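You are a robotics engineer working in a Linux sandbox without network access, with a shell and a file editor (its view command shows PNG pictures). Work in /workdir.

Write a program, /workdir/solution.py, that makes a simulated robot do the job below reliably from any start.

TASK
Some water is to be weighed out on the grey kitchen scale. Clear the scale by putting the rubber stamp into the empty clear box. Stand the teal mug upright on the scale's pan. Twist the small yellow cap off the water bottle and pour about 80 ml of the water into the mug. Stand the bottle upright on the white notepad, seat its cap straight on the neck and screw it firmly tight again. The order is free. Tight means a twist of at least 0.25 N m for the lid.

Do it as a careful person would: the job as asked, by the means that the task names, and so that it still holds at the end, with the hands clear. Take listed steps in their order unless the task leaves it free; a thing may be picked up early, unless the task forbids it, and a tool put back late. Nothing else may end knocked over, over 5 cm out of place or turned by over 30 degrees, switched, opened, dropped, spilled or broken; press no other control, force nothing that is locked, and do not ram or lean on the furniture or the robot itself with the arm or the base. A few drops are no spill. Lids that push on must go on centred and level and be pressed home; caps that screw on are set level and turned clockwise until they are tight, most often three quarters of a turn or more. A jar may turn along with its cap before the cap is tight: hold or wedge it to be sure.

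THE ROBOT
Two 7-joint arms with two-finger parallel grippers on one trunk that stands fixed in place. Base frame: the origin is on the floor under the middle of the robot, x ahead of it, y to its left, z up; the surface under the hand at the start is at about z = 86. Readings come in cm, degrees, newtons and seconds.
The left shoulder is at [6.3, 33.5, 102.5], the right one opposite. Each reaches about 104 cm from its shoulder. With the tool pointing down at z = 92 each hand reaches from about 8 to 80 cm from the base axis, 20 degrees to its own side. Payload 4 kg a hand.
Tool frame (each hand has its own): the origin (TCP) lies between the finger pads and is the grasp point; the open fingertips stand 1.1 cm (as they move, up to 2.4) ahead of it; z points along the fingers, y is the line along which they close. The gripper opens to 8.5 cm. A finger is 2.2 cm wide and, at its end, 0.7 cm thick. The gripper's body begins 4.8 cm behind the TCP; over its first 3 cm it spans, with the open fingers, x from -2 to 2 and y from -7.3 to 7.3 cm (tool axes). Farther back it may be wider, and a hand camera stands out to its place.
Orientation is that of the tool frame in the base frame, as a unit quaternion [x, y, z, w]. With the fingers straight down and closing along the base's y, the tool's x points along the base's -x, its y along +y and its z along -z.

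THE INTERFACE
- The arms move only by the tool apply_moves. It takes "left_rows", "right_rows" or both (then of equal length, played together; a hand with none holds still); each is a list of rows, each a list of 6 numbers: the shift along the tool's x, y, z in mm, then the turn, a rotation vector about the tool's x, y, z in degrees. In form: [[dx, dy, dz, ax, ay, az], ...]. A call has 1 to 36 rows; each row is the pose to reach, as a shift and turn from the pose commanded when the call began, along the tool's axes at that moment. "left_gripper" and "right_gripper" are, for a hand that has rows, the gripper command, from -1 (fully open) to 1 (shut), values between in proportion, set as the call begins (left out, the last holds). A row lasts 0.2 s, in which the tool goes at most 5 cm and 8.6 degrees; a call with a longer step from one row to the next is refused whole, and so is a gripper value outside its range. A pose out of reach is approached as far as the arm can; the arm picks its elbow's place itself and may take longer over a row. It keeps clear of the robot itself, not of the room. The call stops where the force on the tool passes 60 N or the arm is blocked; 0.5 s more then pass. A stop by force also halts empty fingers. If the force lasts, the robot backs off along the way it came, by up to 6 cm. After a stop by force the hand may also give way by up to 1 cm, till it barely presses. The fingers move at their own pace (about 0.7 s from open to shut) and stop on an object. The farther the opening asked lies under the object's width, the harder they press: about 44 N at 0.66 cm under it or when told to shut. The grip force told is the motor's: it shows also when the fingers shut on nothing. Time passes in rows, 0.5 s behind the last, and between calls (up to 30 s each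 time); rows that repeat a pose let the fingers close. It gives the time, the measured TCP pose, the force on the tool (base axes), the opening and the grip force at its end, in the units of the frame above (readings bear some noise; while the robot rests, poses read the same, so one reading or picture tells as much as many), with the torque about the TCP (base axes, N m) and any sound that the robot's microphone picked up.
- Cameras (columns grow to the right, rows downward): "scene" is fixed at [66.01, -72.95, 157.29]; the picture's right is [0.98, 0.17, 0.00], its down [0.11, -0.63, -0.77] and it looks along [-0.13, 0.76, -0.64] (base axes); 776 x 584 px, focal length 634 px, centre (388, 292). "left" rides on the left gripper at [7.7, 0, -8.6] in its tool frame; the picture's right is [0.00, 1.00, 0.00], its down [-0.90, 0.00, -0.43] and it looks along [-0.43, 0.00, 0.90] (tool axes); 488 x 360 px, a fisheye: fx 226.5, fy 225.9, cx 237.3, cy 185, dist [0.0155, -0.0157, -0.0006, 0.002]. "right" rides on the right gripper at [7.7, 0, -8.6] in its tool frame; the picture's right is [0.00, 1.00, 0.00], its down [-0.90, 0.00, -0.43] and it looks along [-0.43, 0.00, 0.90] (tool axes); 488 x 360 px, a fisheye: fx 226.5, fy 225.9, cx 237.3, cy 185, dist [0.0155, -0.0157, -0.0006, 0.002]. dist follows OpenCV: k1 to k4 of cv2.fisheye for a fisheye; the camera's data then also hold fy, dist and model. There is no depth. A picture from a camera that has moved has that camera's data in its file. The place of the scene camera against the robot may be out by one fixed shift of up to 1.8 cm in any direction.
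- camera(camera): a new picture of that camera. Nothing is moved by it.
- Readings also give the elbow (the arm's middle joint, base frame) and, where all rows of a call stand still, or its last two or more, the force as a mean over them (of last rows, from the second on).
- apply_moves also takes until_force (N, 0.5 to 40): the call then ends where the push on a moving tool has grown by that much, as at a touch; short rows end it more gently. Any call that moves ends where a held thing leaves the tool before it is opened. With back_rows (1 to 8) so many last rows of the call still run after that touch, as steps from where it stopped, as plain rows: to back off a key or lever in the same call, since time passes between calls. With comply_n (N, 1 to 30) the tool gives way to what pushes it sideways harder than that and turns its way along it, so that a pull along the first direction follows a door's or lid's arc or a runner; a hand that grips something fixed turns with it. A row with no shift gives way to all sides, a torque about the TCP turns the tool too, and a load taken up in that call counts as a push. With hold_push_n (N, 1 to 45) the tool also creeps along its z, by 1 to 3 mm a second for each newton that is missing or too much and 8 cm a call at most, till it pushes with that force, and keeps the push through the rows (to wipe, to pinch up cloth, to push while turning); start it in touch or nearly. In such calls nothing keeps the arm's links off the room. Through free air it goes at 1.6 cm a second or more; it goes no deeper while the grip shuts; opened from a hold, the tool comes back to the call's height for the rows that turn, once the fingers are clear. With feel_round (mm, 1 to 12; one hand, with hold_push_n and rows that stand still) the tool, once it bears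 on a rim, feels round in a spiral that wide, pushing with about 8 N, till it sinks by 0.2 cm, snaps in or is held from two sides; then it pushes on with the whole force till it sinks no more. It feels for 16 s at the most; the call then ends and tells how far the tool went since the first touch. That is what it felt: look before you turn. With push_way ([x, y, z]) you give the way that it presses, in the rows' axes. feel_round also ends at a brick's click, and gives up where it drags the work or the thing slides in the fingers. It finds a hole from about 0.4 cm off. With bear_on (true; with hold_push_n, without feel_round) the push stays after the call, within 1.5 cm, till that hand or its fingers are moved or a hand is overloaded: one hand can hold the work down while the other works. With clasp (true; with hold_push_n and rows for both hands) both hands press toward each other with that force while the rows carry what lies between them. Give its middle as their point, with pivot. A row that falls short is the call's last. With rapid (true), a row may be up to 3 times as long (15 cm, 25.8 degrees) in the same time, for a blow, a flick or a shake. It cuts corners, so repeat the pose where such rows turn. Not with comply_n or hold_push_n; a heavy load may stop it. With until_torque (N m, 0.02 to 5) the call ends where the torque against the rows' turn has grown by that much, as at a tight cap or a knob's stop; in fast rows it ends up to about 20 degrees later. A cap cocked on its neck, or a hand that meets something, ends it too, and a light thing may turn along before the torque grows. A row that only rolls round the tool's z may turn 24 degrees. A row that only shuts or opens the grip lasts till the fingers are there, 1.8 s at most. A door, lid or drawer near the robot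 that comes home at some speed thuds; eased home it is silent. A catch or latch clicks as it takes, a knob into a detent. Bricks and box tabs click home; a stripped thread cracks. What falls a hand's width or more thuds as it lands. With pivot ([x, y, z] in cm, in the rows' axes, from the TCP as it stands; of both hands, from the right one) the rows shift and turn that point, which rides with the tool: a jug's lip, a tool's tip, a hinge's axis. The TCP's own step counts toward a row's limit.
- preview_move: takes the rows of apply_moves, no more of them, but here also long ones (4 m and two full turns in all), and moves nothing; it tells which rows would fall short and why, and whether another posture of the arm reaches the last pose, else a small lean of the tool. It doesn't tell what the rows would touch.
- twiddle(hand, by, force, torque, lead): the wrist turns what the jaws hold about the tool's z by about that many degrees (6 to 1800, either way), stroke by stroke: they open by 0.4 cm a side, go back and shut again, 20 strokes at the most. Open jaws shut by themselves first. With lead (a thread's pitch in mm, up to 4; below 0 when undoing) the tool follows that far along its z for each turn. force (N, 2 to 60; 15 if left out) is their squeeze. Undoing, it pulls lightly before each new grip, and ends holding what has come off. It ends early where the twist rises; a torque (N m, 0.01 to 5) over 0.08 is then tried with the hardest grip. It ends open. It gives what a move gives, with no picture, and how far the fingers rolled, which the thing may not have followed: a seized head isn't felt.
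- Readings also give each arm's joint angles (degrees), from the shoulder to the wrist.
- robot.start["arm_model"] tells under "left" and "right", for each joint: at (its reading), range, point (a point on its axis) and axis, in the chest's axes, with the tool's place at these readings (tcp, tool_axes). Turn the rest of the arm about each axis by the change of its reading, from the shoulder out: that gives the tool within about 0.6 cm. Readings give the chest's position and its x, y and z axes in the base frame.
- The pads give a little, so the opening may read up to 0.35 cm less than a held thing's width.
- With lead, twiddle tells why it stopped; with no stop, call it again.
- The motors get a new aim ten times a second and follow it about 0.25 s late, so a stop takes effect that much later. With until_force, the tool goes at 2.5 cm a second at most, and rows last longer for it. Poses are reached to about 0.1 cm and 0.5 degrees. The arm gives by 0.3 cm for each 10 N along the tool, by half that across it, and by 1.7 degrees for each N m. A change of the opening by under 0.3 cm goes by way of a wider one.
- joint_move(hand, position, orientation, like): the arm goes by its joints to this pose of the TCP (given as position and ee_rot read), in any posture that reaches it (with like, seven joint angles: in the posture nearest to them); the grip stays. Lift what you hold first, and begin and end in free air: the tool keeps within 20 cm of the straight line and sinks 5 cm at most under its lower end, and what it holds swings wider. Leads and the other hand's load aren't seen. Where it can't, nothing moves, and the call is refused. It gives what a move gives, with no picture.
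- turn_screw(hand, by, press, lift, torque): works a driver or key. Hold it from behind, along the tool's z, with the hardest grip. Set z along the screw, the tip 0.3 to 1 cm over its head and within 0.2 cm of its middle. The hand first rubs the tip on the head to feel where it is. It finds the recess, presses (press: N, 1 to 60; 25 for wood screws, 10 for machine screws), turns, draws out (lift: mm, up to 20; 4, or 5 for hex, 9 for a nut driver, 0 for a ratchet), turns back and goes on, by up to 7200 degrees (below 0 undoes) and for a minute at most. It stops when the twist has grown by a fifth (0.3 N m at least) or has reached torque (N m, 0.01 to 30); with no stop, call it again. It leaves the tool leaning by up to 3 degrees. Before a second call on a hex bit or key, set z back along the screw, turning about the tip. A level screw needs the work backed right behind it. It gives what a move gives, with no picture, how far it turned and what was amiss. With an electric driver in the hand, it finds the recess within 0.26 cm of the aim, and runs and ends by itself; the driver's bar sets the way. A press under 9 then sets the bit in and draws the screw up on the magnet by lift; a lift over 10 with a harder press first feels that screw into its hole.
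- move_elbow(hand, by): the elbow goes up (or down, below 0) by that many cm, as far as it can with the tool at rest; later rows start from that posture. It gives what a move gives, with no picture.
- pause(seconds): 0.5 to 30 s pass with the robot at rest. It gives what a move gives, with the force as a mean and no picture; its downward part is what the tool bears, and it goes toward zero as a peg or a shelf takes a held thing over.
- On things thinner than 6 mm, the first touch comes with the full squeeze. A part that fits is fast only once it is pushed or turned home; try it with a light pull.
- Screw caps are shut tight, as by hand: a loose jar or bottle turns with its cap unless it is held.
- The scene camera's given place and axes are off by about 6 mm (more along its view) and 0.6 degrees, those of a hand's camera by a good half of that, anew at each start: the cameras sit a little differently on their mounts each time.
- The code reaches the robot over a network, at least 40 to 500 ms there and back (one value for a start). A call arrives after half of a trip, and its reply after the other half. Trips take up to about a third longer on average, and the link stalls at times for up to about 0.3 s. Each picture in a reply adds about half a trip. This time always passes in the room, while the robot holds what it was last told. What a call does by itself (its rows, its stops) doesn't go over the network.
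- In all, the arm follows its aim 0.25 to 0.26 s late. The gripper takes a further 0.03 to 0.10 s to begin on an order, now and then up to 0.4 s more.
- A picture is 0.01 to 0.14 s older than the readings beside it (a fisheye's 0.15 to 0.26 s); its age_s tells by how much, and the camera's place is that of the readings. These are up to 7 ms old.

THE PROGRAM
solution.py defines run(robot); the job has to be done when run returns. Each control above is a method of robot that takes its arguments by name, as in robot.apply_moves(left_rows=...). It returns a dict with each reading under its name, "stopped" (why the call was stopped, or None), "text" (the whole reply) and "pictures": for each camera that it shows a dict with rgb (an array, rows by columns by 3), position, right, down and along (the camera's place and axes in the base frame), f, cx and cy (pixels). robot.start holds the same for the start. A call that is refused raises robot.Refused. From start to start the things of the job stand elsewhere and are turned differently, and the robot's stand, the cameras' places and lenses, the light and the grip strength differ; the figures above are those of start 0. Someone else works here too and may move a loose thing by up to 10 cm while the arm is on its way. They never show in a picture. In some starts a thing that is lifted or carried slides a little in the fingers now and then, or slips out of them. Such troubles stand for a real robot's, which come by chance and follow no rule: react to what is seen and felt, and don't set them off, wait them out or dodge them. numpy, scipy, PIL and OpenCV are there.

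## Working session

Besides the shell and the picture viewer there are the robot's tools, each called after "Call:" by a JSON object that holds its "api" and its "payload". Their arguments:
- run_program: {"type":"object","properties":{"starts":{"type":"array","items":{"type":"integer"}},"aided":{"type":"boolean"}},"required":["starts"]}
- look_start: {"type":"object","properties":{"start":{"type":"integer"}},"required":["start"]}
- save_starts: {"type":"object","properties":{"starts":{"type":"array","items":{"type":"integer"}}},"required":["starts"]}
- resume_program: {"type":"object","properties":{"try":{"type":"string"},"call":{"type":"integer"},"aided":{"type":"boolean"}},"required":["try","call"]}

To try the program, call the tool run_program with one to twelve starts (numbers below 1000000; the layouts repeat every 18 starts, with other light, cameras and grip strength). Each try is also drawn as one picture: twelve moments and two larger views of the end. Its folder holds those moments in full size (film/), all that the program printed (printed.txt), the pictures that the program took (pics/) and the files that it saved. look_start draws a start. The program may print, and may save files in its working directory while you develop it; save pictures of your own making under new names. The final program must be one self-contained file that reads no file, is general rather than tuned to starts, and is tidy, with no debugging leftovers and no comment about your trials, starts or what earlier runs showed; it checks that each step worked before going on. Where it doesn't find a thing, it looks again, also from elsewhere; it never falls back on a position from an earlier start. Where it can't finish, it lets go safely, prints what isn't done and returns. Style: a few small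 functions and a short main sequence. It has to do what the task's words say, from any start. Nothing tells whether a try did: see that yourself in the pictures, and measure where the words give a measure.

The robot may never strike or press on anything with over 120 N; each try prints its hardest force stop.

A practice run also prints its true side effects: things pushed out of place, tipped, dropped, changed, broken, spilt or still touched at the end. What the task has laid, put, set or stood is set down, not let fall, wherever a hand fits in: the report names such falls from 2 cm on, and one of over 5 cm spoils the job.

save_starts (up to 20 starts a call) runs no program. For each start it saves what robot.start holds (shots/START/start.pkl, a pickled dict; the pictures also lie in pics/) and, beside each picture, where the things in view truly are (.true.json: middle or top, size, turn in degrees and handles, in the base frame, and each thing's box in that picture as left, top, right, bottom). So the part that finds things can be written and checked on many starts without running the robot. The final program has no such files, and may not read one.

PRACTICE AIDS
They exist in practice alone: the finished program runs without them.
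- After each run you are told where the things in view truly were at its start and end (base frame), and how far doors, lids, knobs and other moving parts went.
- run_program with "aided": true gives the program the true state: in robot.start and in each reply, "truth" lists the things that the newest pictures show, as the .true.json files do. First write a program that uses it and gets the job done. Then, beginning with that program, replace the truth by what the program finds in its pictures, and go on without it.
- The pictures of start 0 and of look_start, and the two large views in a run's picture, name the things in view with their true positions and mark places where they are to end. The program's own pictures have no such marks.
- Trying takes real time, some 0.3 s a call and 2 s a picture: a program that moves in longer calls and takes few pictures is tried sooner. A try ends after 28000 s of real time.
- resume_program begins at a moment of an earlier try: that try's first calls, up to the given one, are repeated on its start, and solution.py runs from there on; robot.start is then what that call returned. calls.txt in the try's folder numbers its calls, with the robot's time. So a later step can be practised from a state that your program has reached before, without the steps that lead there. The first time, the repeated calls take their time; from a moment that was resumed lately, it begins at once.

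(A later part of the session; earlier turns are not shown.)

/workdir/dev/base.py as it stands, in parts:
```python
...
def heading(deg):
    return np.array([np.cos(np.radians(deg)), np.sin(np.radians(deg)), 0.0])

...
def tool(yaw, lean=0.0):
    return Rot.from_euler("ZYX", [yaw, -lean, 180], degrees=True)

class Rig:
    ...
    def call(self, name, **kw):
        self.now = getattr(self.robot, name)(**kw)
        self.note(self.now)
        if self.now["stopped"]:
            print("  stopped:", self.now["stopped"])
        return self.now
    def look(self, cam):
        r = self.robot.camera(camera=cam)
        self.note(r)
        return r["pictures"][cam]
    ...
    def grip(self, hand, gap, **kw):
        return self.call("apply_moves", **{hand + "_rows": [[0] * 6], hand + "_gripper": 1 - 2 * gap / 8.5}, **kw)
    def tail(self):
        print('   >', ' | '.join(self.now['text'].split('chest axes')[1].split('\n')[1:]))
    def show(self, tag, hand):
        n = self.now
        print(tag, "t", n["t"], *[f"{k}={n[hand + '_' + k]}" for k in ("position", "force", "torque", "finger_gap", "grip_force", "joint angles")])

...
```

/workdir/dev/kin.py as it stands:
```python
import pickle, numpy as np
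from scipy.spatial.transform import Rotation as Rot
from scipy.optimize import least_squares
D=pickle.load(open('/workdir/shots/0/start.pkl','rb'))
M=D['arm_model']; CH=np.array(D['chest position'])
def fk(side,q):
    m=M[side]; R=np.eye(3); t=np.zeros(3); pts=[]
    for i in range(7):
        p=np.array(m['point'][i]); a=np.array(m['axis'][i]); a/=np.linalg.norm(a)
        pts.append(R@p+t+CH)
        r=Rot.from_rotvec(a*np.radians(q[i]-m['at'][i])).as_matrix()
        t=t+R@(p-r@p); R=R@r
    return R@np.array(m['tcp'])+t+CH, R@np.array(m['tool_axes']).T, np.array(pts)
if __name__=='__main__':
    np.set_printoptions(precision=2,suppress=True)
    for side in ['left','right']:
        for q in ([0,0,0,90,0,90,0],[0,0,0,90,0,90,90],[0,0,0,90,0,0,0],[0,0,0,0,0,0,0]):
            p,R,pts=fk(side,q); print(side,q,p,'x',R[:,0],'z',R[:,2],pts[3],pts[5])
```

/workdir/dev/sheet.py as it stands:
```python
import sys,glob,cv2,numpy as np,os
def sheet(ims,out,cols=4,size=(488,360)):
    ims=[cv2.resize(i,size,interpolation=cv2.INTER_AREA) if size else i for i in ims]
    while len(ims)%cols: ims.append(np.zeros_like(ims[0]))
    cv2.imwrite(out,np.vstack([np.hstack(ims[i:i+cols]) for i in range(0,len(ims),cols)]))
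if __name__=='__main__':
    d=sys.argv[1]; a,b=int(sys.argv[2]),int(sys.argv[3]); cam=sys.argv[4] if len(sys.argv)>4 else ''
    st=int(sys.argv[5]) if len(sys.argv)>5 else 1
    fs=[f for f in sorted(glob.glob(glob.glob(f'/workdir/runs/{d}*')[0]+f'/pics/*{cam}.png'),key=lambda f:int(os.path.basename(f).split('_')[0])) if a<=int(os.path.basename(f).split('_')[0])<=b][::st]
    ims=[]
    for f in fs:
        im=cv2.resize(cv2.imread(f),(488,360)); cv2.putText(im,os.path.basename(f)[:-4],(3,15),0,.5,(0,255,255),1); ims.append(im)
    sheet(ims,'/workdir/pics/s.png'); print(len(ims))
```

Call:
{"api": "resume_program", "payload": {"try": "002_start13", "call": 69, "aided": true}}

```text
start 13: the program ran to its end; ended at 301 s after 138 calls; force stops 0; side effects: water is still touched; water/cap is still touched; picture: runs/003_start13/film.png
truly, at the start (base frame, cm): rubber stamp middle [61.9, -1.2, 91.7], turned -105.0 degrees; plastic box middle [73.6, -26.6, 89.3], turned -60.0 degrees; mug middle [43.1, 40.5, 90.7], turned -127.0 degrees; kitchen scale pan top [55.8, 1.0, 87.8], turned -90.0 degrees; water bottle middle [44.7, -34.5, 96.6], turned -154.0 degrees; notepad middle [46.9, -18.8, 86.4], turned 105.0 degrees; lid middle [44.7, -34.5, 107.0], turned -154.0 degrees; kitchen scale tare button middle [45.4, -4.5, 87.9], slid to -0.0 (shut 0.0, open 0.2); kitchen scale middle [54.0, 1.0, 86.9], turned -90.0 degrees
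truly, at the end (base frame, cm): rubber stamp middle [73.6, -26.8, 90.3], turned -115.0 degrees; plastic box middle [73.6, -26.6, 89.3], turned -60.0 degrees; mug middle [54.0, 0.6, 92.5], turned -151.0 degrees; kitchen scale pan top [55.6, 1.3, 87.8], turned -89.0 degrees; water bottle middle [34.5, 1.2, 96.9], turned -104.0 degrees; notepad middle [46.9, -18.8, 86.4], turned 105.0 degrees; lid middle [34.6, 1.0, 108.9], turned -129.0 degrees; kitchen scale tare button middle [45.2, -4.4, 87.9], slid to -0.0 (shut 0.0, open 0.2); kitchen scale middle [53.8, 1.3, 86.9], turned -89.0 degrees
truly, parts that move: kitchen scale tare button slides from 0 (shut) to 2 (open) mm: -0 at the start, -0 to -0 on the way, -0 at the end; spray trigger turns from 0 (shut) to 17 (open) degrees: -0 at the start, -0 to -0 on the way, -0 at the end; stapler arm turns from 0 (shut) to 9 (open) degrees: -0 at the start, -0 to -0 on the way, -0 at the end
4.2, 0.3, 92.5], 'yaw': -151.0, 'tilt': 0, 'foot_top_z': [87.8, 97.3]}
72.0 218.0 [0.07, -0.05, -4.17] 71 {'centre': [54.2, 0.3, 92.5], 'yaw': -151.0, 'tilt': 0, 'foot_top_z': [87.8, 97.3]}
73.0 222.6 [0.01, -0.01, -4.2] 72 {'centre': [54.2, 0.3, 92.5], 'yaw': -151.0, 'tilt': 0, 'foot_top_z': [87.8, 97.3]}
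74.0 226.7 [0.02, 0.07, -4.26] 73 {'centre': [54.2, 0.3, 92.5], 'yaw': -151.0, 'tilt': 0, 'foot_top_z': [87.8, 97.3]}
75.0 230.9 [0.26, 0.1, -4.1] 74 {'centre': [54.2, 0.3, 92.5], 'yaw': -151.0, 'tilt': 0, 'foot_top_z': [87.8, 97.3]}
76.0 235.1 [0.09, 0.11, -4.2] 75 {'centre': [54.2, 0.3, 92.5], 'yaw': -151.0, 'tilt': 0, 'foot_top_z': [87.8, 97.3]}
77.0 239.8 [0.06, -0.12, -4.18] 76 {'centre': [54.2, 0.3, 92.5], 'yaw': -151.0, 'tilt': 0, 'foot_top_z': [87.8, 97.3]}
78.0 244.0 [0.0, 0.09, -4.23] 77 {'centre': [54.2, 0.3, 92.5], 'yaw': -151.0, 'tilt': 0, 'foot_top_z': [87.8, 97.3]}
79.0 248.1 [0.02, 0.02, -3.95] 78 {'centre': [54.2, 0.3, 92.5], 'yaw': -151.0, 'tilt': 0, 'foot_top_z': [87.8, 97.3]}
80.0 252.3 [-0.09, -0.01, -3.85] 79 {'centre': [54.2, 0.3, 92.5], 'yaw': -151.0, 'tilt': 0, 'foot_top_z': [87.8, 97.3]}
81.0 257.0 [0.05, 0.16, -3.75] 80 {'centre': [54.2, 0.3, 92.5], 'yaw': -151.0, 'tilt': 0, 'foot_top_z': [87.8, 97.3]}
82.0 261.1 [-0.25, -0.06, -3.48] 81 {'centre': [54.2, 0.3, 92.5], 'yaw': -151.0, 'tilt': 0, 'foot_top_z': [87.8, 97.3]}
83.0 265.3 [-0.18, 0.09, -3.68] 82 {'centre': [54.2, 0.3, 92.5], 'yaw': -151.0, 'tilt': 0, 'foot_top_z': [87.8, 97.3]}
r t 265.3 position=[64.4, -7.51, 99.38] force=[0.2, 0.2, -3.3] torque=[0.08, 0.06, -0.01] finger_gap=5.94 grip_force=43.1 joint angles=[155.2, -61.7, 129.7, 128.6, 22.2, -67.5, 121.4]
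[-0.02, 0.02, -3.42]
r t 292.5 position=[34.51, 0.99, 97.07] force=[-0.7, 0.4, -3.2] torque=[-0.03, 0.0, 0.02] finger_gap=5.94 grip_force=42.5 joint angles=[137.8, -85.9, 97.0, 129.2, 10.7, 12.9, 82.5]
l t 298.6 position=[34.57, 1.1, 113.28] force=[-0.2, 0.3, -0.3] torque=[0.01, 0.02, -0.03] finger_gap=3.14 grip_force=44.7 joint angles=[62.3, 16.2, 21.0, 72.2, -6.0, 93.1, -162.8]
l t 300.1 position=[34.6, 1.01, 110.44] force=[-0.7, -0.9, 0.2] torque=[0.02, 0.03, -0.05] finger_gap=3.14 grip_force=44.6 joint angles=[64.3, 16.4, 23.5, 77.3, -6.8, 87.9, -161.8]
{'name': 'water bottle', 'centre': [34.5, 1.2, 96.9], 'size': [6.4, 6.4, 21.3], 'yaw': -104.0, 'tilt': 0, 'foot_top_z': [86.2, 107.6]} {'name': 'lid', 'centre': [34.6, 1.0, 108.8], 'size': [3.2, 3.2, 1.3], 'yaw': -129.0, 'tilt': 0, 'foot_top_z': [108.2, 109.5]}
```

```bash
cd /workdir && head -22 runs/003_start13/printed.txt | cut -c1-200; ls runs/003_start13/pics | grep png | tr '\n' ' '; cat > dev/vis.py <<'EOF'
import json,glob,os,cv2,numpy as np,pickle
def load(f):
    p=json.load(open(f[:-4]+'.json'))
    for k in ('position','right','down','along','dist'):
        if k in p: p[k]=np.array(p[k])
    p['rgb']=cv2.imread(f)[:,:,::-1].copy(); p['file']=f
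    return p
def pics(run,cam=''):
    d=glob.glob(f'/workdir/runs/{run}*')[0]
    return sorted(glob.glob(d+f'/pics/*{cam}.png'),key=lambda f:int(os.path.basename(f).split('_')[0]))
def project(pic,P):
    d=np.asarray(P,float)-pic['position']
    x,y,z=d@pic['right'],d@pic['down'],d@pic['along']
    if 'dist' in pic:
        r=np.hypot(x,y)+1e-9; a=np.arctan2(r,z)
        k=a*np.polyval([*pic['dist'][::-1],1],a*a)/r
    else: k=1/np.maximum(z,1e-6)
    return np.stack([pic['cx']+pic['f']*k*x,pic['cy']+pic.get('fy',pic['f'])*k*y],-1)
def patch(pic,c,u,v,w,h,res):
    a=(np.arange(int(w/res))+.5)*res-w/2; b=(np.arange(int(h/res))+.5)*res-h/2
    P=np.array(c)+a[None,:,None]*np.array(u)+b[:,None,None]*np.array(v)
    return cv2.remap(pic['rgb'],project(pic,P).astype(np.float32),None,cv2.INTER_CUBIC)
EOF
python3 - <<'EOF'
import sys; sys.path.insert(0,'/workdir/dev')
from vis import *; from sheet import sheet
ims=[patch(load(f),[45.4,2,87.8],[0,-1,0],[-1,0,0],12,6,.05)[:,:,::-1] for f in pics('003','left')[-30:]]
sheet(ims,'/workdir/pics/s1.png',6,None)
fs=pics('003','right')[-6:-1]+pics('003','left')[-4:-3]+pics('003','scene')[-3:]
sheet([cv2.imread(f) for f in fs],'/workdir/pics/s.png',3,(620,460))
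EOF
```

```text
[0.02, 0.02, -4.12]
58.0 158.3 [0.0, 0.06, -4.2] 58 {'centre': [54.2, 0.3, 92.5], 'yaw': -151.0, 'tilt': 0, 'foot_top_z': [87.8, 97.3]}
59.0 162.4 [0.04, -0.12, -4.12] 58 {'centre': [54.2, 0.3, 92.5], 'yaw': -151.0, 'tilt': 0, 'foot_top_z': [87.8, 97.3]}
60.0 166.5 [0.01, 0.02, -4.05] 59 {'centre': [54.2, 0.3, 92.5], 'yaw': -151.0, 'tilt': 0, 'foot_top_z': [87.8, 97.3]}
61.0 171.1 [-0.1, 0.01, -4.12] 60 {'centre': [54.2, 0.3, 92.5], 'yaw': -151.0, 'tilt': 0, 'foot_top_z': [87.8, 97.3]}
62.0 175.3 [0.06, 0.11, -4.15] 61 {'centre': [54.2, 0.3, 92.5], 'yaw': -151.0, 'tilt': 0, 'foot_top_z': [87.8, 97.3]}
63.0 179.5 [0.03, 0.09, -4.1] 62 {'centre': [54.2, 0.3, 92.5], 'yaw': -151.0, 'tilt': 0, 'foot_top_z': [87.8, 97.3]}
64.0 183.6 [0.06, 0.01, -4.06] 63 {'centre': [54.2, 0.3, 92.5], 'yaw': -151.0, 'tilt': 0, 'foot_top_z': [87.8, 97.3]}
65.0 188.3 [0.02, -0.14, -4.18] 64 {'centre': [54.2, 0.3, 92.5], 'yaw': -151.0, 'tilt': 0, 'foot_top_z': [87.8, 97.3]}
66.0 192.5 [0.05, 0.01, -4.17] 65 {'centre': [54.2, 0.3, 92.5], 'yaw': -151.0, 'tilt': 0, 'foot_top_z': [87.8, 97.3]}
67.0 196.6 [-0.02, -0.07, -4.07] 66 {'centre': [54.2, 0.3, 92.5], 'yaw': -151.0, 'tilt': 0, 'foot_top_z': [87.8, 97.3]}
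68.0 200.8 [0.07, -0.01, -4.14] 67 {'centre': [54.2, 0.3, 92.5], 'yaw': -151.0, 'tilt': 0, 'foot_top_z': [87.8, 97.3]}
69.0 205.5 [-0.03, -0.01, -4.2] 68 {'centre': [54.2, 0.3, 92.5], 'yaw': -151.0, 'tilt': 0, 'foot_top_z': [87.8, 97.3]}
70.0 209.6 [-0.11, -0.14, -3.91] 69 {'centre': [54.2, 0.3, 92.5], 'yaw': -151.0, 'tilt': 0, 'foot_top_z': [87.8, 97.3]}
71.0 213.8 [-0.22, 0.08, -4.02] 70 {'centre': [54.2, 0.3, 92.5], 'yaw': -151.0, 'tilt': 0, 'foot_top_z': [87.8, 97.3]}
72.0 218.0 [0.07, -0.05, -4.17] 71 {'centre': [54.2, 0.3, 92.5], 'yaw': -151.0, 'tilt': 0, 'foot_top_z': [87.8, 97.3]}
73.0 222.6 [0.01, -0.01, -4.2] 72 {'centre': [54.2, 0.3, 92.5], 'yaw': -151.0, 'tilt': 0, 'foot_top_z': [87.8, 97.3]}
74.0 226.7 [0.02, 0.07, -4.26] 73 {'centre': [54.2, 0.3, 92.5], 'yaw': -151.0, 'tilt': 0, 'foot_top_z': [87.8, 97.3]}
75.0 230.9 [0.26, 0.1, -4.1] 74 {'centre': [54.2, 0.3, 92.5], 'yaw': -151.0, 'tilt': 0, 'foot_top_z': [87.8, 97.3]}
76.0 235.1 [0.09, 0.11, -4.2] 75 {'centre': [54.2, 0.3, 92.5], 'yaw': -151.0, 'tilt': 0, 'foot_top_z': [87.8, 97.3]}
77.0 239.8 [0.06, -0.12, -4.18] 76 {'centre': [54.2, 0.3, 92.5], 'yaw': -151.0, 'tilt': 0, 'foot_top_z': [87.8, 97.3]}
78.0 244.0 [0.0, 0.09, -4.23] 77 {'centre': [54.2, 0.3, 92.5], 'yaw': -151.0, 'tilt': 0, 'foot_top_z': [87.8, 97.3]}
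086_scene.png 090_left.png 098_scene.png 099_right.png 101_left.png 103_left.png 105_left.png 108_left.png 110_left.png 112_left.png 113_right.png 114_scene.png 116_left.png 118_left.png 120_left.png 122_left.png 125_left.png 127_left.png 129_left.png 131_left.png 132_right.png 133_scene.png 135_left.png 137_left.png 139_left.png 141_left.png 143_left.png 146_left.png 148_left.png 150_left.png 151_right.png 152_scene.png 154_left.png 156_left.png 158_left.png 160_left.png 162_left.png 165_left.png 167_left.png 169_left.png 170_right.png 171_scene.png 173_left.png 175_left.png 177_left.png 179_left.png 181_left.png 184_left.png 186_left.png 188_left.png 189_right.png 190_scene.png 192_left.png 194_left.png 196_left.png 198_left.png 200_left.png 203_left.png 205_left.png 207_left.png 208_right.png 209_scene.png 211_left.png 213_left.png 215_left.png 217_left.png 219_left.png 221_left.png 225_left.png 233_left.png 234_right.png 
```

View /workdir/pics/s1.png

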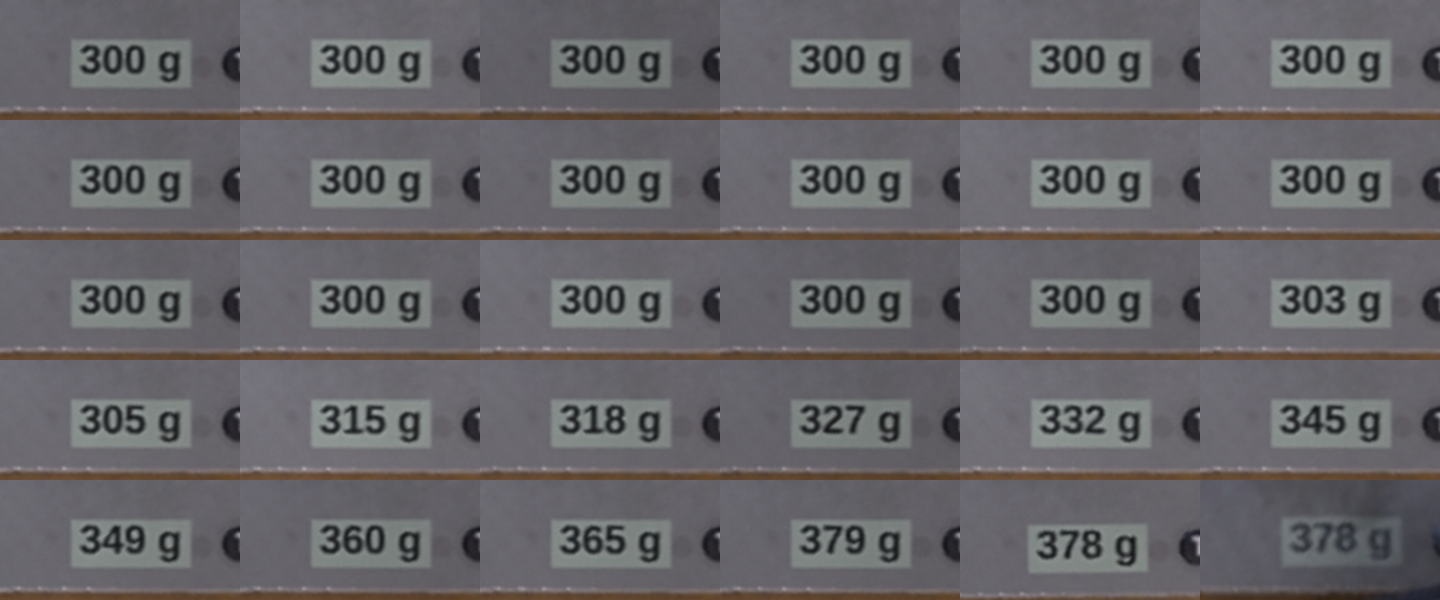

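View /workdir/pics/s.png

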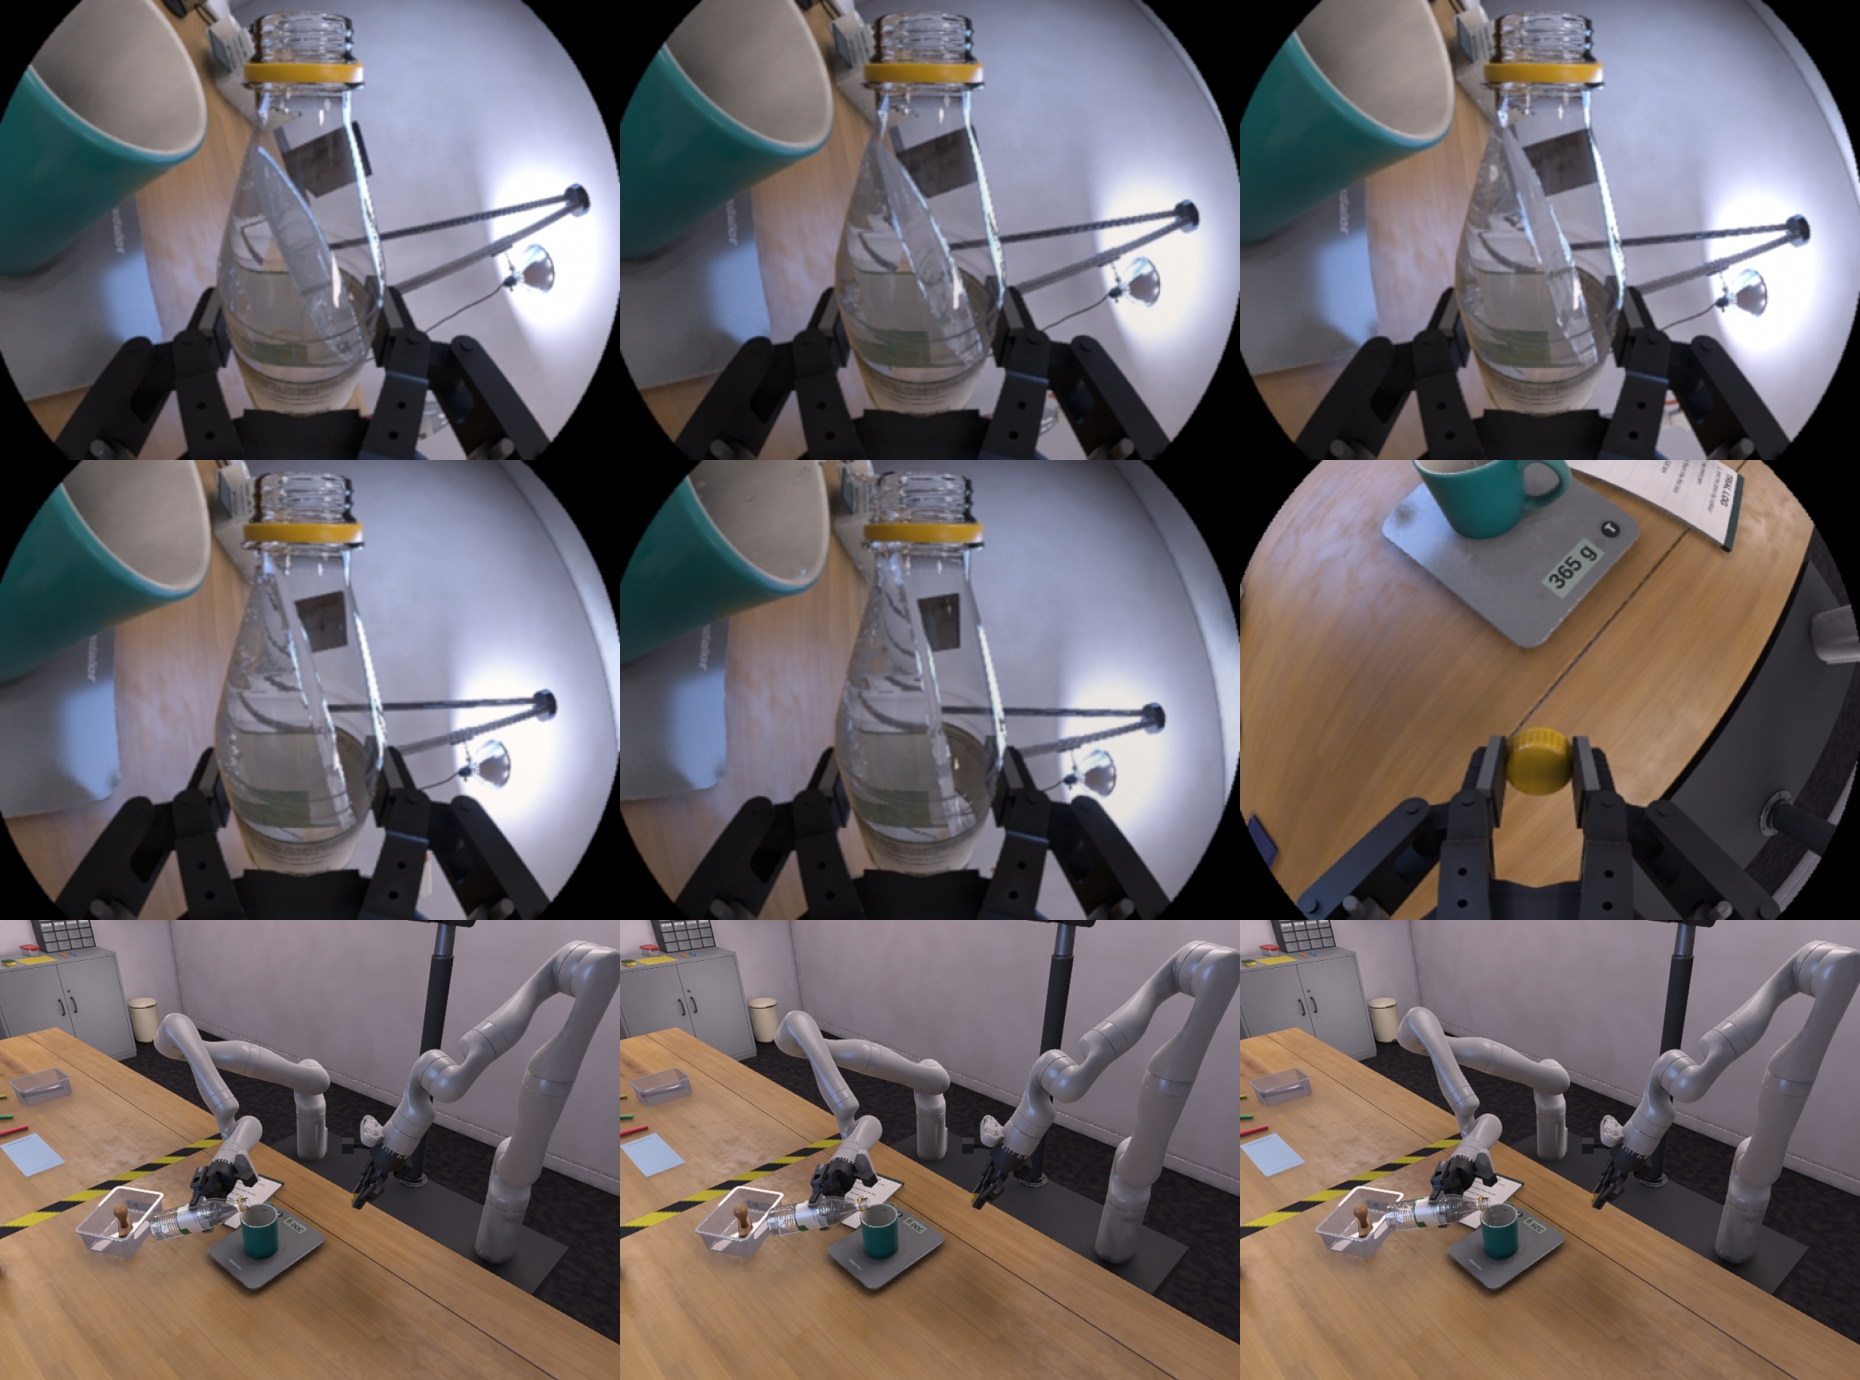

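```bash
cd /workdir && tail -5 runs/003_start13/calls.txt; fc-list 2>/dev/null | head; find / -name "*.ttf" 2>/dev/null | head -20; cat > dev/e3.py <<'EOF'

def run(robot):
    g = Rig(robot); T = g.T
    def st(tag):
        g.show(tag, "left"); g.tail(); g.look("right"); g.look("left"); print("   ", T["lid"], T["water bottle"])
    g.call("apply_moves", left_rows=[[0] * 6] * 10, hold_push_n=6); st("push")
    g.call("twiddle", hand="left", by=900, force=30, torque=0.6, lead=3); st("tw")
    g.call("twiddle", hand="left", by=900, force=30, torque=0.6, lead=3); st("tw")
    g.grip("left", 0); st("grip")
    print(g.now["text"])
    for i in range(8):
        g.call("apply_moves", left_rows=[[0, 0, 0, 0, 0, a] for a in (1, 2, 3)], until_torque=1.0); st("turn")
EOF
cat dev/base.py dev/e3.py > solution.py
```

```text
203 295.8 s apply_moves
204 298.6 s apply_moves
205 300.1 s apply_moves
206 300.2 s camera
207 300.4 s camera
```

Call:
{"api": "resume_program", "payload": {"try": "003_start13", "call": 205, "aided": true}}

```text
start 13: the program ran to its end; ended at 364 s after 36 calls; force stops 0; side effects: water is still touched; water/cap is still touched; picture: runs/004_start13/film.png
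truly, at the start (base frame, cm): rubber stamp middle [61.9, -1.2, 91.7], turned -105.0 degrees; plastic box middle [73.6, -26.6, 89.3], turned -60.0 degrees; mug middle [43.1, 40.5, 90.7], turned -127.0 degrees; kitchen scale pan top [55.8, 1.0, 87.8], turned -90.0 degrees; water bottle middle [44.7, -34.5, 96.6], turned -154.0 degrees; notepad middle [46.9, -18.8, 86.4], turned 105.0 degrees; lid middle [44.7, -34.5, 107.0], turned -154.0 degrees; kitchen scale tare button middle [45.4, -4.5, 87.9], slid to -0.0 (shut 0.0, open 0.2); kitchen scale middle [54.0, 1.0, 86.9], turned -90.0 degrees
truly, at the end (base frame, cm): rubber stamp middle [73.6, -26.8, 90.3], turned -115.0 degrees; plastic box middle [73.6, -26.6, 89.3], turned -60.0 degrees; mug middle [54.0, 0.6, 92.5], turned -151.0 degrees; kitchen scale pan top [55.6, 1.3, 87.8], turned -89.0 degrees; water bottle middle [34.6, 1.1, 96.9], turned -106.0 degrees; notepad middle [46.9, -18.8, 86.4], turned 105.0 degrees; lid middle [34.6, 1.2, 107.3], turned -159.0 degrees; kitchen scale tare button middle [45.2, -4.4, 87.9], slid to -0.0 (shut 0.0, open 0.2); kitchen scale middle [53.8, 1.3, 86.9], turned -89.0 degrees
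truly, parts that move: kitchen scale tare button slides from 0 (shut) to 2 (open) mm: -0 at the start, -0 to -0 on the way, -0 at the end; top drawer cabinet drawer slides from 0 (shut) to 395 (open) mm: 0 at the start, 0 to 0 on the way, 0 at the end
.2, 107.3], 'size': [3.2, 3.2, 1.3], 'yaw': -158.0, 'tilt': 0, 'foot_top_z': [106.6, 107.9]} {'name': 'water bottle', 'centre': [34.5, 1.2, 96.9], 'size': [6.4, 6.4, 21.3], 'yaw': -106.0, 'tilt': 0, 'foot_top_z': [86.3, 107.6]}
turn t 356.9 position=[34.7, 1.12, 108.79] force=[-0.9, -0.4, 0.2] torque=[-0.02, 0.05, 0.95] finger_gap=3.18 grip_force=45.2 joint angles=[39.9, 16.9, -10.6, 78.9, 2.5, 84.8, -3.8]
   > 
    {'name': 'lid', 'centre': [34.6, 1.2, 107.3], 'size': [3.2, 3.2, 1.3], 'yaw': -158.0, 'tilt': 0, 'foot_top_z': [106.6, 107.9]} {'name': 'water bottle', 'centre': [34.6, 1.1, 96.9], 'size': [6.4, 6.4, 21.3], 'yaw': -106.0, 'tilt': 0, 'foot_top_z': [86.2, 107.6]}
turn t 358.6 position=[34.72, 1.19, 108.79] force=[-0.5, -2.0, 0.5] torque=[-0.03, 0.03, 0.89] finger_gap=3.11 grip_force=44.6 joint angles=[39.4, 16.9, -11.2, 79.0, 2.6, 84.9, -0.6]
   > 
    {'name': 'lid', 'centre': [34.6, 1.2, 107.3], 'size': [3.2, 3.2, 1.3], 'yaw': -158.0, 'tilt': 1, 'foot_top_z': [106.6, 107.9]} {'name': 'water bottle', 'centre': [34.6, 1.2, 96.9], 'size': [6.4, 6.4, 21.3], 'yaw': -105.0, 'tilt': 1, 'foot_top_z': [86.2, 107.6]}
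turn t 360.3 position=[34.68, 1.16, 108.79] force=[0.0, -1.2, -0.3] torque=[-0.01, 0.01, 0.81] finger_gap=3.11 grip_force=44.6 joint angles=[39.0, 16.9, -11.7, 79.0, 2.7, 84.8, 2.2]
   > 
    {'name': 'lid', 'centre': [34.6, 1.2, 107.3], 'size': [3.2, 3.2, 1.3], 'yaw': -158.0, 'tilt': 0, 'foot_top_z': [106.6, 107.9]} {'name': 'water bottle', 'centre': [34.5, 1.2, 96.9], 'size': [6.4, 6.4, 21.3], 'yaw': -105.0, 'tilt': 0, 'foot_top_z': [86.2, 107.6]}
turn t 362.0 position=[34.71, 1.15, 108.79] force=[-0.5, -2.3, -0.1] torque=[-0.06, 0.08, 0.93] finger_gap=3.11 grip_force=44.2 joint angles=[38.7, 17.0, -12.2, 78.9, 2.9, 84.9, 4.9]
   > 
    {'name': 'lid', 'centre': [34.6, 1.2, 107.3], 'size': [3.2, 3.2, 1.3], 'yaw': -158.0, 'tilt': 1, 'foot_top_z': [106.6, 107.9]} {'name': 'water bottle', 'centre': [34.6, 1.2, 96.9], 'size': [6.4, 6.4, 21.3], 'yaw': -106.0, 'tilt': 1, 'foot_top_z': [86.2, 107.6]}
turn t 363.7 position=[34.68, 1.19, 108.79] force=[-1.5, -1.2, -0.3] torque=[0.02, 0.03, 1.08] finger_gap=3.11 grip_force=44.7 joint angles=[38.4, 17.0, -12.7, 79.0, 3.0, 84.9, 7.4]
   > 
    {'name': 'lid', 'centre': [34.6, 1.2, 107.3], 'size': [3.2, 3.2, 1.3], 'yaw': -159.0, 'tilt': 1, 'foot_top_z': [106.6, 107.9]} {'name': 'water bottle', 'centre': [34.6, 1.1, 96.9], 'size': [6.4, 6.4, 21.3], 'yaw': -106.0, 'tilt': 1, 'foot_top_z': [86.2, 107.6]}
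```

```bash
cd /workdir; cat runs/004*/printed.txt | grep -v "^right_\|^chest\|^left_" | sed "s/'size': \[[^]]*\], //g; s/'name': //g; s/joint angles.*//" | cut -c1-260
```

```text
push t 302.7 position=[34.61, 1.05, 109.64] force=[0.0, -0.2, 6.1] torque=[0.08, 0.02, 0.01] finger_gap=3.13 grip_force=44.7 
   > 
    {'lid', 'centre': [34.7, 1.0, 108.1], 'yaw': -129.0, 'tilt': 0, 'foot_top_z': [107.4, 108.8]} {'water bottle', 'centre': [34.5, 1.2, 96.8], 'yaw': -104.0, 'tilt': 0, 'foot_top_z': [86.1, 107.5]}
  stopped: the twist at the wrist rose to the torque asked for
tw t 335.4 position=[34.67, 1.15, 108.77] force=[0.2, -0.7, -0.2] torque=[0.0, -0.01, -0.01] finger_gap=4.75 grip_force=0.2 
   > fingers rolled: 374.0 | strokes: 4 | stopped: the twist at the wrist rose to the torque asked for
    {'lid', 'centre': [34.5, 1.1, 107.3], 'yaw': -156.0, 'tilt': 0, 'foot_top_z': [106.6, 107.9]} {'water bottle', 'centre': [34.5, 1.1, 96.9], 'yaw': -104.0, 'tilt': 0, 'foot_top_z': [86.3, 107.6]}
  stopped: the twist at the wrist rose to the torque asked for
tw t 348.2 position=[34.65, 1.17, 108.78] force=[0.8, -0.8, 0.4] torque=[-0.02, -0.02, 0.02] finger_gap=4.62 grip_force=0.0 
   > fingers rolled: 1.0 | strokes: 2 | stopped: the twist at the wrist rose to the torque asked for
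    {'lid', 'centre': [34.5, 1.2, 107.3], 'yaw': -156.0, 'tilt': 0, 'foot_top_z': [106.6, 107.9]} {'water bottle', 'centre': [34.5, 1.2, 96.9], 'yaw': -104.0, 'tilt': 0, 'foot_top_z': [86.3, 107.6]}
grip t 350.0 position=[34.65, 1.15, 108.79] force=[-0.1, -1.0, 0.0] torque=[-0.05, -0.01, -0.02] finger_gap=3.18 grip_force=44.7 
   > 
    {'lid', 'centre': [34.6, 1.2, 107.3], 'yaw': -156.0, 'tilt': 0, 'foot_top_z': [106.6, 107.9]} {'water bottle', 'centre': [34.5, 1.2, 96.9], 'yaw': -104.0, 'tilt': 0, 'foot_top_z': [86.2, 107.6]}
t: 350.0
left joints allow a turn about the tool's z of: [240.0, -170.0]
turn t 351.7 position=[34.67, 1.13, 108.8] force=[-1.3, -0.4, 0.2] torque=[-0.1, 0.01, 0.53] finger_gap=3.18 grip_force=45.1 
   > 
    {'lid', 'centre': [34.6, 1.2, 107.3], 'yaw': -157.0, 'tilt': 0, 'foot_top_z': [106.6, 107.9]} {'water bottle', 'centre': [34.5, 1.2, 96.9], 'yaw': -105.0, 'tilt': 0, 'foot_top_z': [86.3, 107.6]}
turn t 353.4 position=[34.7, 1.11, 108.76] force=[-0.9, -1.5, 1.5] torque=[-0.1, 0.22, 0.95] finger_gap=3.18 grip_force=44.1 
   > 
    {'lid', 'centre': [34.6, 1.2, 107.2], 'yaw': -158.0, 'tilt': 0, 'foot_top_z': [106.6, 107.9]} {'water bottle', 'centre': [34.6, 1.1, 96.9], 'yaw': -106.0, 'tilt': 0, 'foot_top_z': [86.2, 107.6]}
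turn t 355.1 position=[34.65, 1.15, 108.8] force=[-0.4, -1.7, 0.3] torque=[-0.11, 0.09, 0.97] finger_gap=3.18 grip_force=44.8 
   > 
    {'lid', 'centre': [34.6, 1.2, 107.3], 'yaw': -158.0, 'tilt': 0, 'foot_top_z': [106.6, 107.9]} {'water bottle', 'centre': [34.5, 1.2, 96.9], 'yaw': -106.0, 'tilt': 0, 'foot_top_z': [86.3, 107.6]}
turn t 356.9 position=[34.7, 1.12, 108.79] force=[-0.9, -0.4, 0.2] torque=[-0.02, 0.05, 0.95] finger_gap=3.18 grip_force=45.2 
   > 
    {'lid', 'centre': [34.6, 1.2, 107.3], 'yaw': -158.0, 'tilt': 0, 'foot_top_z': [106.6, 107.9]} {'water bottle', 'centre': [34.6, 1.1, 96.9], 'yaw': -106.0, 'tilt': 0, 'foot_top_z': [86.2, 107.6]}
turn t 358.6 position=[34.72, 1.19, 108.79] force=[-0.5, -2.0, 0.5] torque=[-0.03, 0.03, 0.89] finger_gap=3.11 grip_force=44.6 
   > 
    {'lid', 'centre': [34.6, 1.2, 107.3], 'yaw': -158.0, 'tilt': 1, 'foot_top_z': [106.6, 107.9]} {'water bottle', 'centre': [34.6, 1.2, 96.9], 'yaw': -105.0, 'tilt': 1, 'foot_top_z': [86.2, 107.6]}
turn t 360.3 position=[34.68, 1.16, 108.79] force=[0.0, -1.2, -0.3] torque=[-0.01, 0.01, 0.81] finger_gap=3.11 grip_force=44.6 
   > 
    {'lid', 'centre': [34.6, 1.2, 107.3], 'yaw': -158.0, 'tilt': 0, 'foot_top_z': [106.6, 107.9]} {'water bottle', 'centre': [34.5, 1.2, 96.9], 'yaw': -105.0, 'tilt': 0, 'foot_top_z': [86.2, 107.6]}
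turn t 362.0 position=[34.71, 1.15, 108.79] force=[-0.5, -2.3, -0.1] torque=[-0.06, 0.08, 0.93] finger_gap=3.11 grip_force=44.2 
   > 
    {'lid', 'centre': [34.6, 1.2, 107.3], 'yaw': -158.0, 'tilt': 1, 'foot_top_z': [106.6, 107.9]} {'water bottle', 'centre': [34.6, 1.2, 96.9], 'yaw': -106.0, 'tilt': 1, 'foot_top_z': [86.2, 107.6]}
turn t 363.7 position=[34.68, 1.19, 108.79] force=[-1.5, -1.2, -0.3] torque=[0.02, 0.03, 1.08] finger_gap=3.11 grip_force=44.7 
   > 
    {'lid', 'centre': [34.6, 1.2, 107.3], 'yaw': -159.0, 'tilt': 1, 'foot_top_z': [106.6, 107.9]} {'water bottle', 'centre': [34.6, 1.1, 96.9], 'yaw': -106.0, 'tilt': 1, 'foot_top_z': [86.2, 107.6]}
```

```bash
cd /workdir && ls -l --time-style=full-iso dev/e*.py runs/*/solution.py runs/*/printed.txt runs/*/film.png | awk '{print $7,$9}' | sort; python3 dev/sheet.py 004 0 999 t 1 >/dev/null; python3 - <<'EOF'
import sys; sys.path.insert(0,'/workdir/dev')
from vis import *; from sheet import sheet
fs=pics('003','right')[-1:]+pics('004','right')[:3]
print(fs)
sheet([cv2.imread(f)[:130,150:330] for f in fs],'/workdir/pics/s.png',4,(450,325))
EOF
```

```text
00:00:00.000000000 runs/002_start13/film.png
00:00:00.000000000 runs/003_start13/film.png
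00:00:00.000000000 runs/004_start13/film.png
15:38:57.757785753 dev/e1.py
15:40:21.179417500 runs/002_start13/solution.py
15:44:07.869333006 runs/002_start13/printed.txt
15:45:35.291296090 dev/e2.py
15:46:22.263801838 runs/003_start13/solution.py
16:13:45.037407964 runs/003_start13/printed.txt
16:15:58.509413593 dev/e3.py
16:16:59.067288081 runs/004_start13/solution.py
16:38:51.473471503 runs/004_start13/printed.txt
['/workdir/runs/003_start13/pics/234_right.png', '/workdir/runs/004_start13/pics/241_right.png', '/workdir/runs/004_start13/pics/245_right.png', '/workdir/runs/004_start13/pics/248_right.png']
```

View /workdir/pics/s.png

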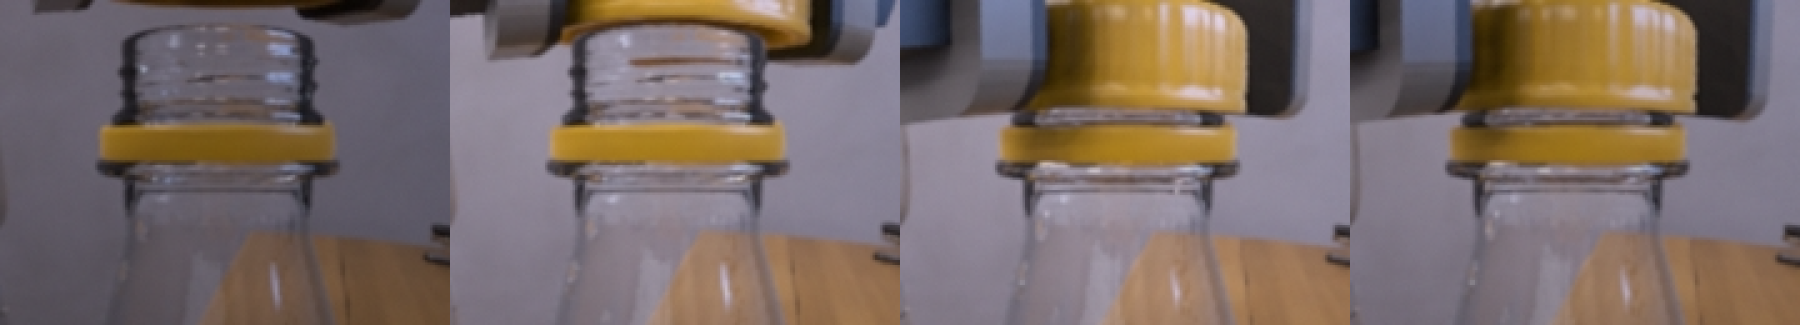

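```bash
cd /workdir && cat > dev/ik.py <<'EOF'
from kin import *
from base import tool, heading
def ik(side,p,R,q0,w=0.02):
    def f(q):
        a,b,pts=fk(side,q)
        return np.r_[a-p,(Rot.from_matrix(b).inv()*R).as_rotvec(degrees=True),w*(q[2]-q0[2])]
    r=least_squares(f,q0); return r.x.round(),r.cost
if __name__=='__main__':
    for s in (6,7,12):
        d=pickle.load(open(f'/workdir/shots/{s}/start.pkl','rb')); print(d['left_joint angles'],d['right_joint angles'])
    print(ik('left',[58,22,127],tool(0,22),[20,15,0,60,0,85,0]))
    print(ik('right',[58,-22,127],tool(0,22),[20,15,0,60,0,85,0]))
    for p,y in (([40,-44,118],90),([40,-34,98],90),([35,1,98],100),([45,11,98],100),([85,-23,98],45),([68,-19,98],60),([45,-36,98],90)):
        print(p,y,ik('right',p,tool(y,80),[0,30,0,110,-70,70,0]))
    print(ik('right',[45,0,100],Rot.from_rotvec(83*heading(100),degrees=True)*tool(100,80),[0,30,0,110,-70,70,0]))
EOF
cd dev && python3 ik.py
```

```text
[1.3, 5.6, 44.3, 76.6, -4.0, 99.3, -137.8] [23.7, 0.7, -5.8, 80.5, 0.1, 98.8, 150.5]
[-18.0, 24.8, 27.1, 50.9, -11.5, 106.4, -140.4] [-46.7, 17.8, -84.9, 76.0, 18.1, 101.8, 145.8]
[-24.8, 5.1, 21.8, 76.1, -1.9, 99.1, -133.8] [26.1, 0.6, -3.4, 80.6, 0.0, 98.8, 150.6]
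(array([ 15.,  19.,  -0.,  46.,   6.,  94., -14.]), np.float64(1.7915676883405785e-21))
(array([ 15.,  19.,   0.,  46.,   6.,  94., -14.]), np.float64(1.7850356596840595e-21))
[40, -44, 118] 90 (array([-51.,  36.,   0.,  78., -53., 129., 133.]), np.float64(6.565727192836157e-20))
[40, -34, 98] 90 (array([-43.,  48.,   0., 103., -47., 100., 159.]), np.float64(4.657968440523069e-27))
[35, 1, 98] 100 (array([  6.,  41.,  -0., 126., -84.,  81., 168.]), np.float64(1.508156037487012e-27))
[45, 11, 98] 100 (array([ 17.,  48.,   0., 103., -92.,  78., 150.]), np.float64(2.275158393652859e-28))
[85, -23, 98] 45 (array([ -11.,   58.,   -0.,   75., -107.,   59.,  135.]), np.float64(1.8521091600768598e-27))
[68, -19, 98] 60 (array([-15.,  49.,  -0.,  99., -98.,  74., 148.]), np.float64(1.5973063403540718e-24))
[45, -36, 98] 90 (array([-41.,  51.,   0.,  93., -50., 104., 153.]), np.float64(1.3701067289952285e-27))
(array([  4.,  53.,  -0.,  96., -76.,  97.,  67.]), np.float64(5.514297745416097e-28))
```

```bash
cd /workdir/dev && python3 - <<'EOF'
from ik import *
for q0 in ([-40,50,-40,110,120,-60,-30],[-40,50,-40,110,-50,60,120],[-40,70,-70,110,-30,40,100]):
    print(q0)
    for p,y in (([40,-44,118],80),([40,-34,98],80),([35,1,98],100),([45,11,98],100),([85,-23,98],45),([72,-14,98],45),([68,-19,98],60),([45,-36,98],90),([37,-17,98],90)):
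        print('  ',p,y,ik('right',p,tool(y,80),q0)[0])
    q=ik('right',[45,0,100],tool(100,80),q0)[0]; q[6]-=90
    print('  ',ik('right',[45,0,100],Rot.from_rotvec(83*heading(100),degrees=True)*tool(100,80),q)[0])
EOF
```

```text
[-40, 50, -40, 110, 120, -60, -30]
   [40, -44, 118] 80 [ -78.   38.  -40.   85.  135. -107.  -61.]
   [40, -34, 98] 80 [-73.  54. -40. 110. 143. -74. -39.]
   [35, 1, 98] 100 [-22.  50. -40. 125. 104. -52. -18.]
   [45, 11, 98] 100 [ -7.  56. -40. 102. 106. -50. -34.]
   [85, -23, 98] 45 [-31.  65. -40.  74.  98. -35. -43.]
   [72, -14, 98] 45 [-29.  55. -40. 106.  57. -40.  -2.]
   [68, -19, 98] 60 [-39.  57. -40.  98. 100. -46. -33.]
   [45, -36, 98] 90 [-64.  59. -40.  91. 148. -86. -48.]
   [37, -17, 98] 90 [-53.  50. -40. 126. 127. -60. -27.]
   [ -19.   62.  -40.   95.  125.  -70. -124.]
[-40, 50, -40, 110, -50, 60, 120]
   [40, -44, 118] 80 [-78.  38. -40.  85. -45. 107. 119.]
   [40, -34, 98] 80 [-74.  54. -40. 111. -37.  74. 141.]
   [35, 1, 98] 100 [-22.  50. -40. 125. -76.  52. 163.]
   [45, 11, 98] 100 [ -7.  56. -40. 102. -74.  50. 147.]
   [85, -23, 98] 45 [-31.  65. -40.  74. -82.  35. 138.]
   [72, -14, 98] 45 [ -29.   55.  -40.  106. -123.   40.  179.]
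   [68, -19, 98] 60 [-39.  57. -40.  98. -80.  46. 147.]
   [45, -36, 98] 90 [-64.  60. -40.  92. -32.  86. 132.]
   [37, -17, 98] 90 [-53.  50. -40. 126. -53.  60. 154.]
   [-19.  62. -40.  95. -55.  70.  56.]
[-40, 70, -70, 110, -30, 40, 100]
   [40, -44, 118] 80 [-90.  51. -70.  85. -30.  95. 103.]
   [40, -34, 98] 80 [-87.  73. -70. 110. -13.  61. 112.]
   [35, 1, 98] 100 [-36.  70. -70. 125. -51.  23. 140.]
   [45, 11, 98] 100 [-20.  74. -70. 102. -37.  26. 121.]
   [85, -23, 98] 45 [-39.  79. -70.  74. -36.  16. 112.]
   [72, -14, 98] 45 [-42.  73. -70. 106.  32. -18.  43.]
   [68, -19, 98] 60 [-51.  75. -70.  98. -43.  21. 124.]
   [45, -36, 98] 90 [-75.  76. -70.  91.  -9.  76. 108.]
   [37, -17, 98] 90 [-68.  70. -70. 125. -24.  39. 121.]
   [-31.  79. -70.  95. -25.  52.  32.]
```

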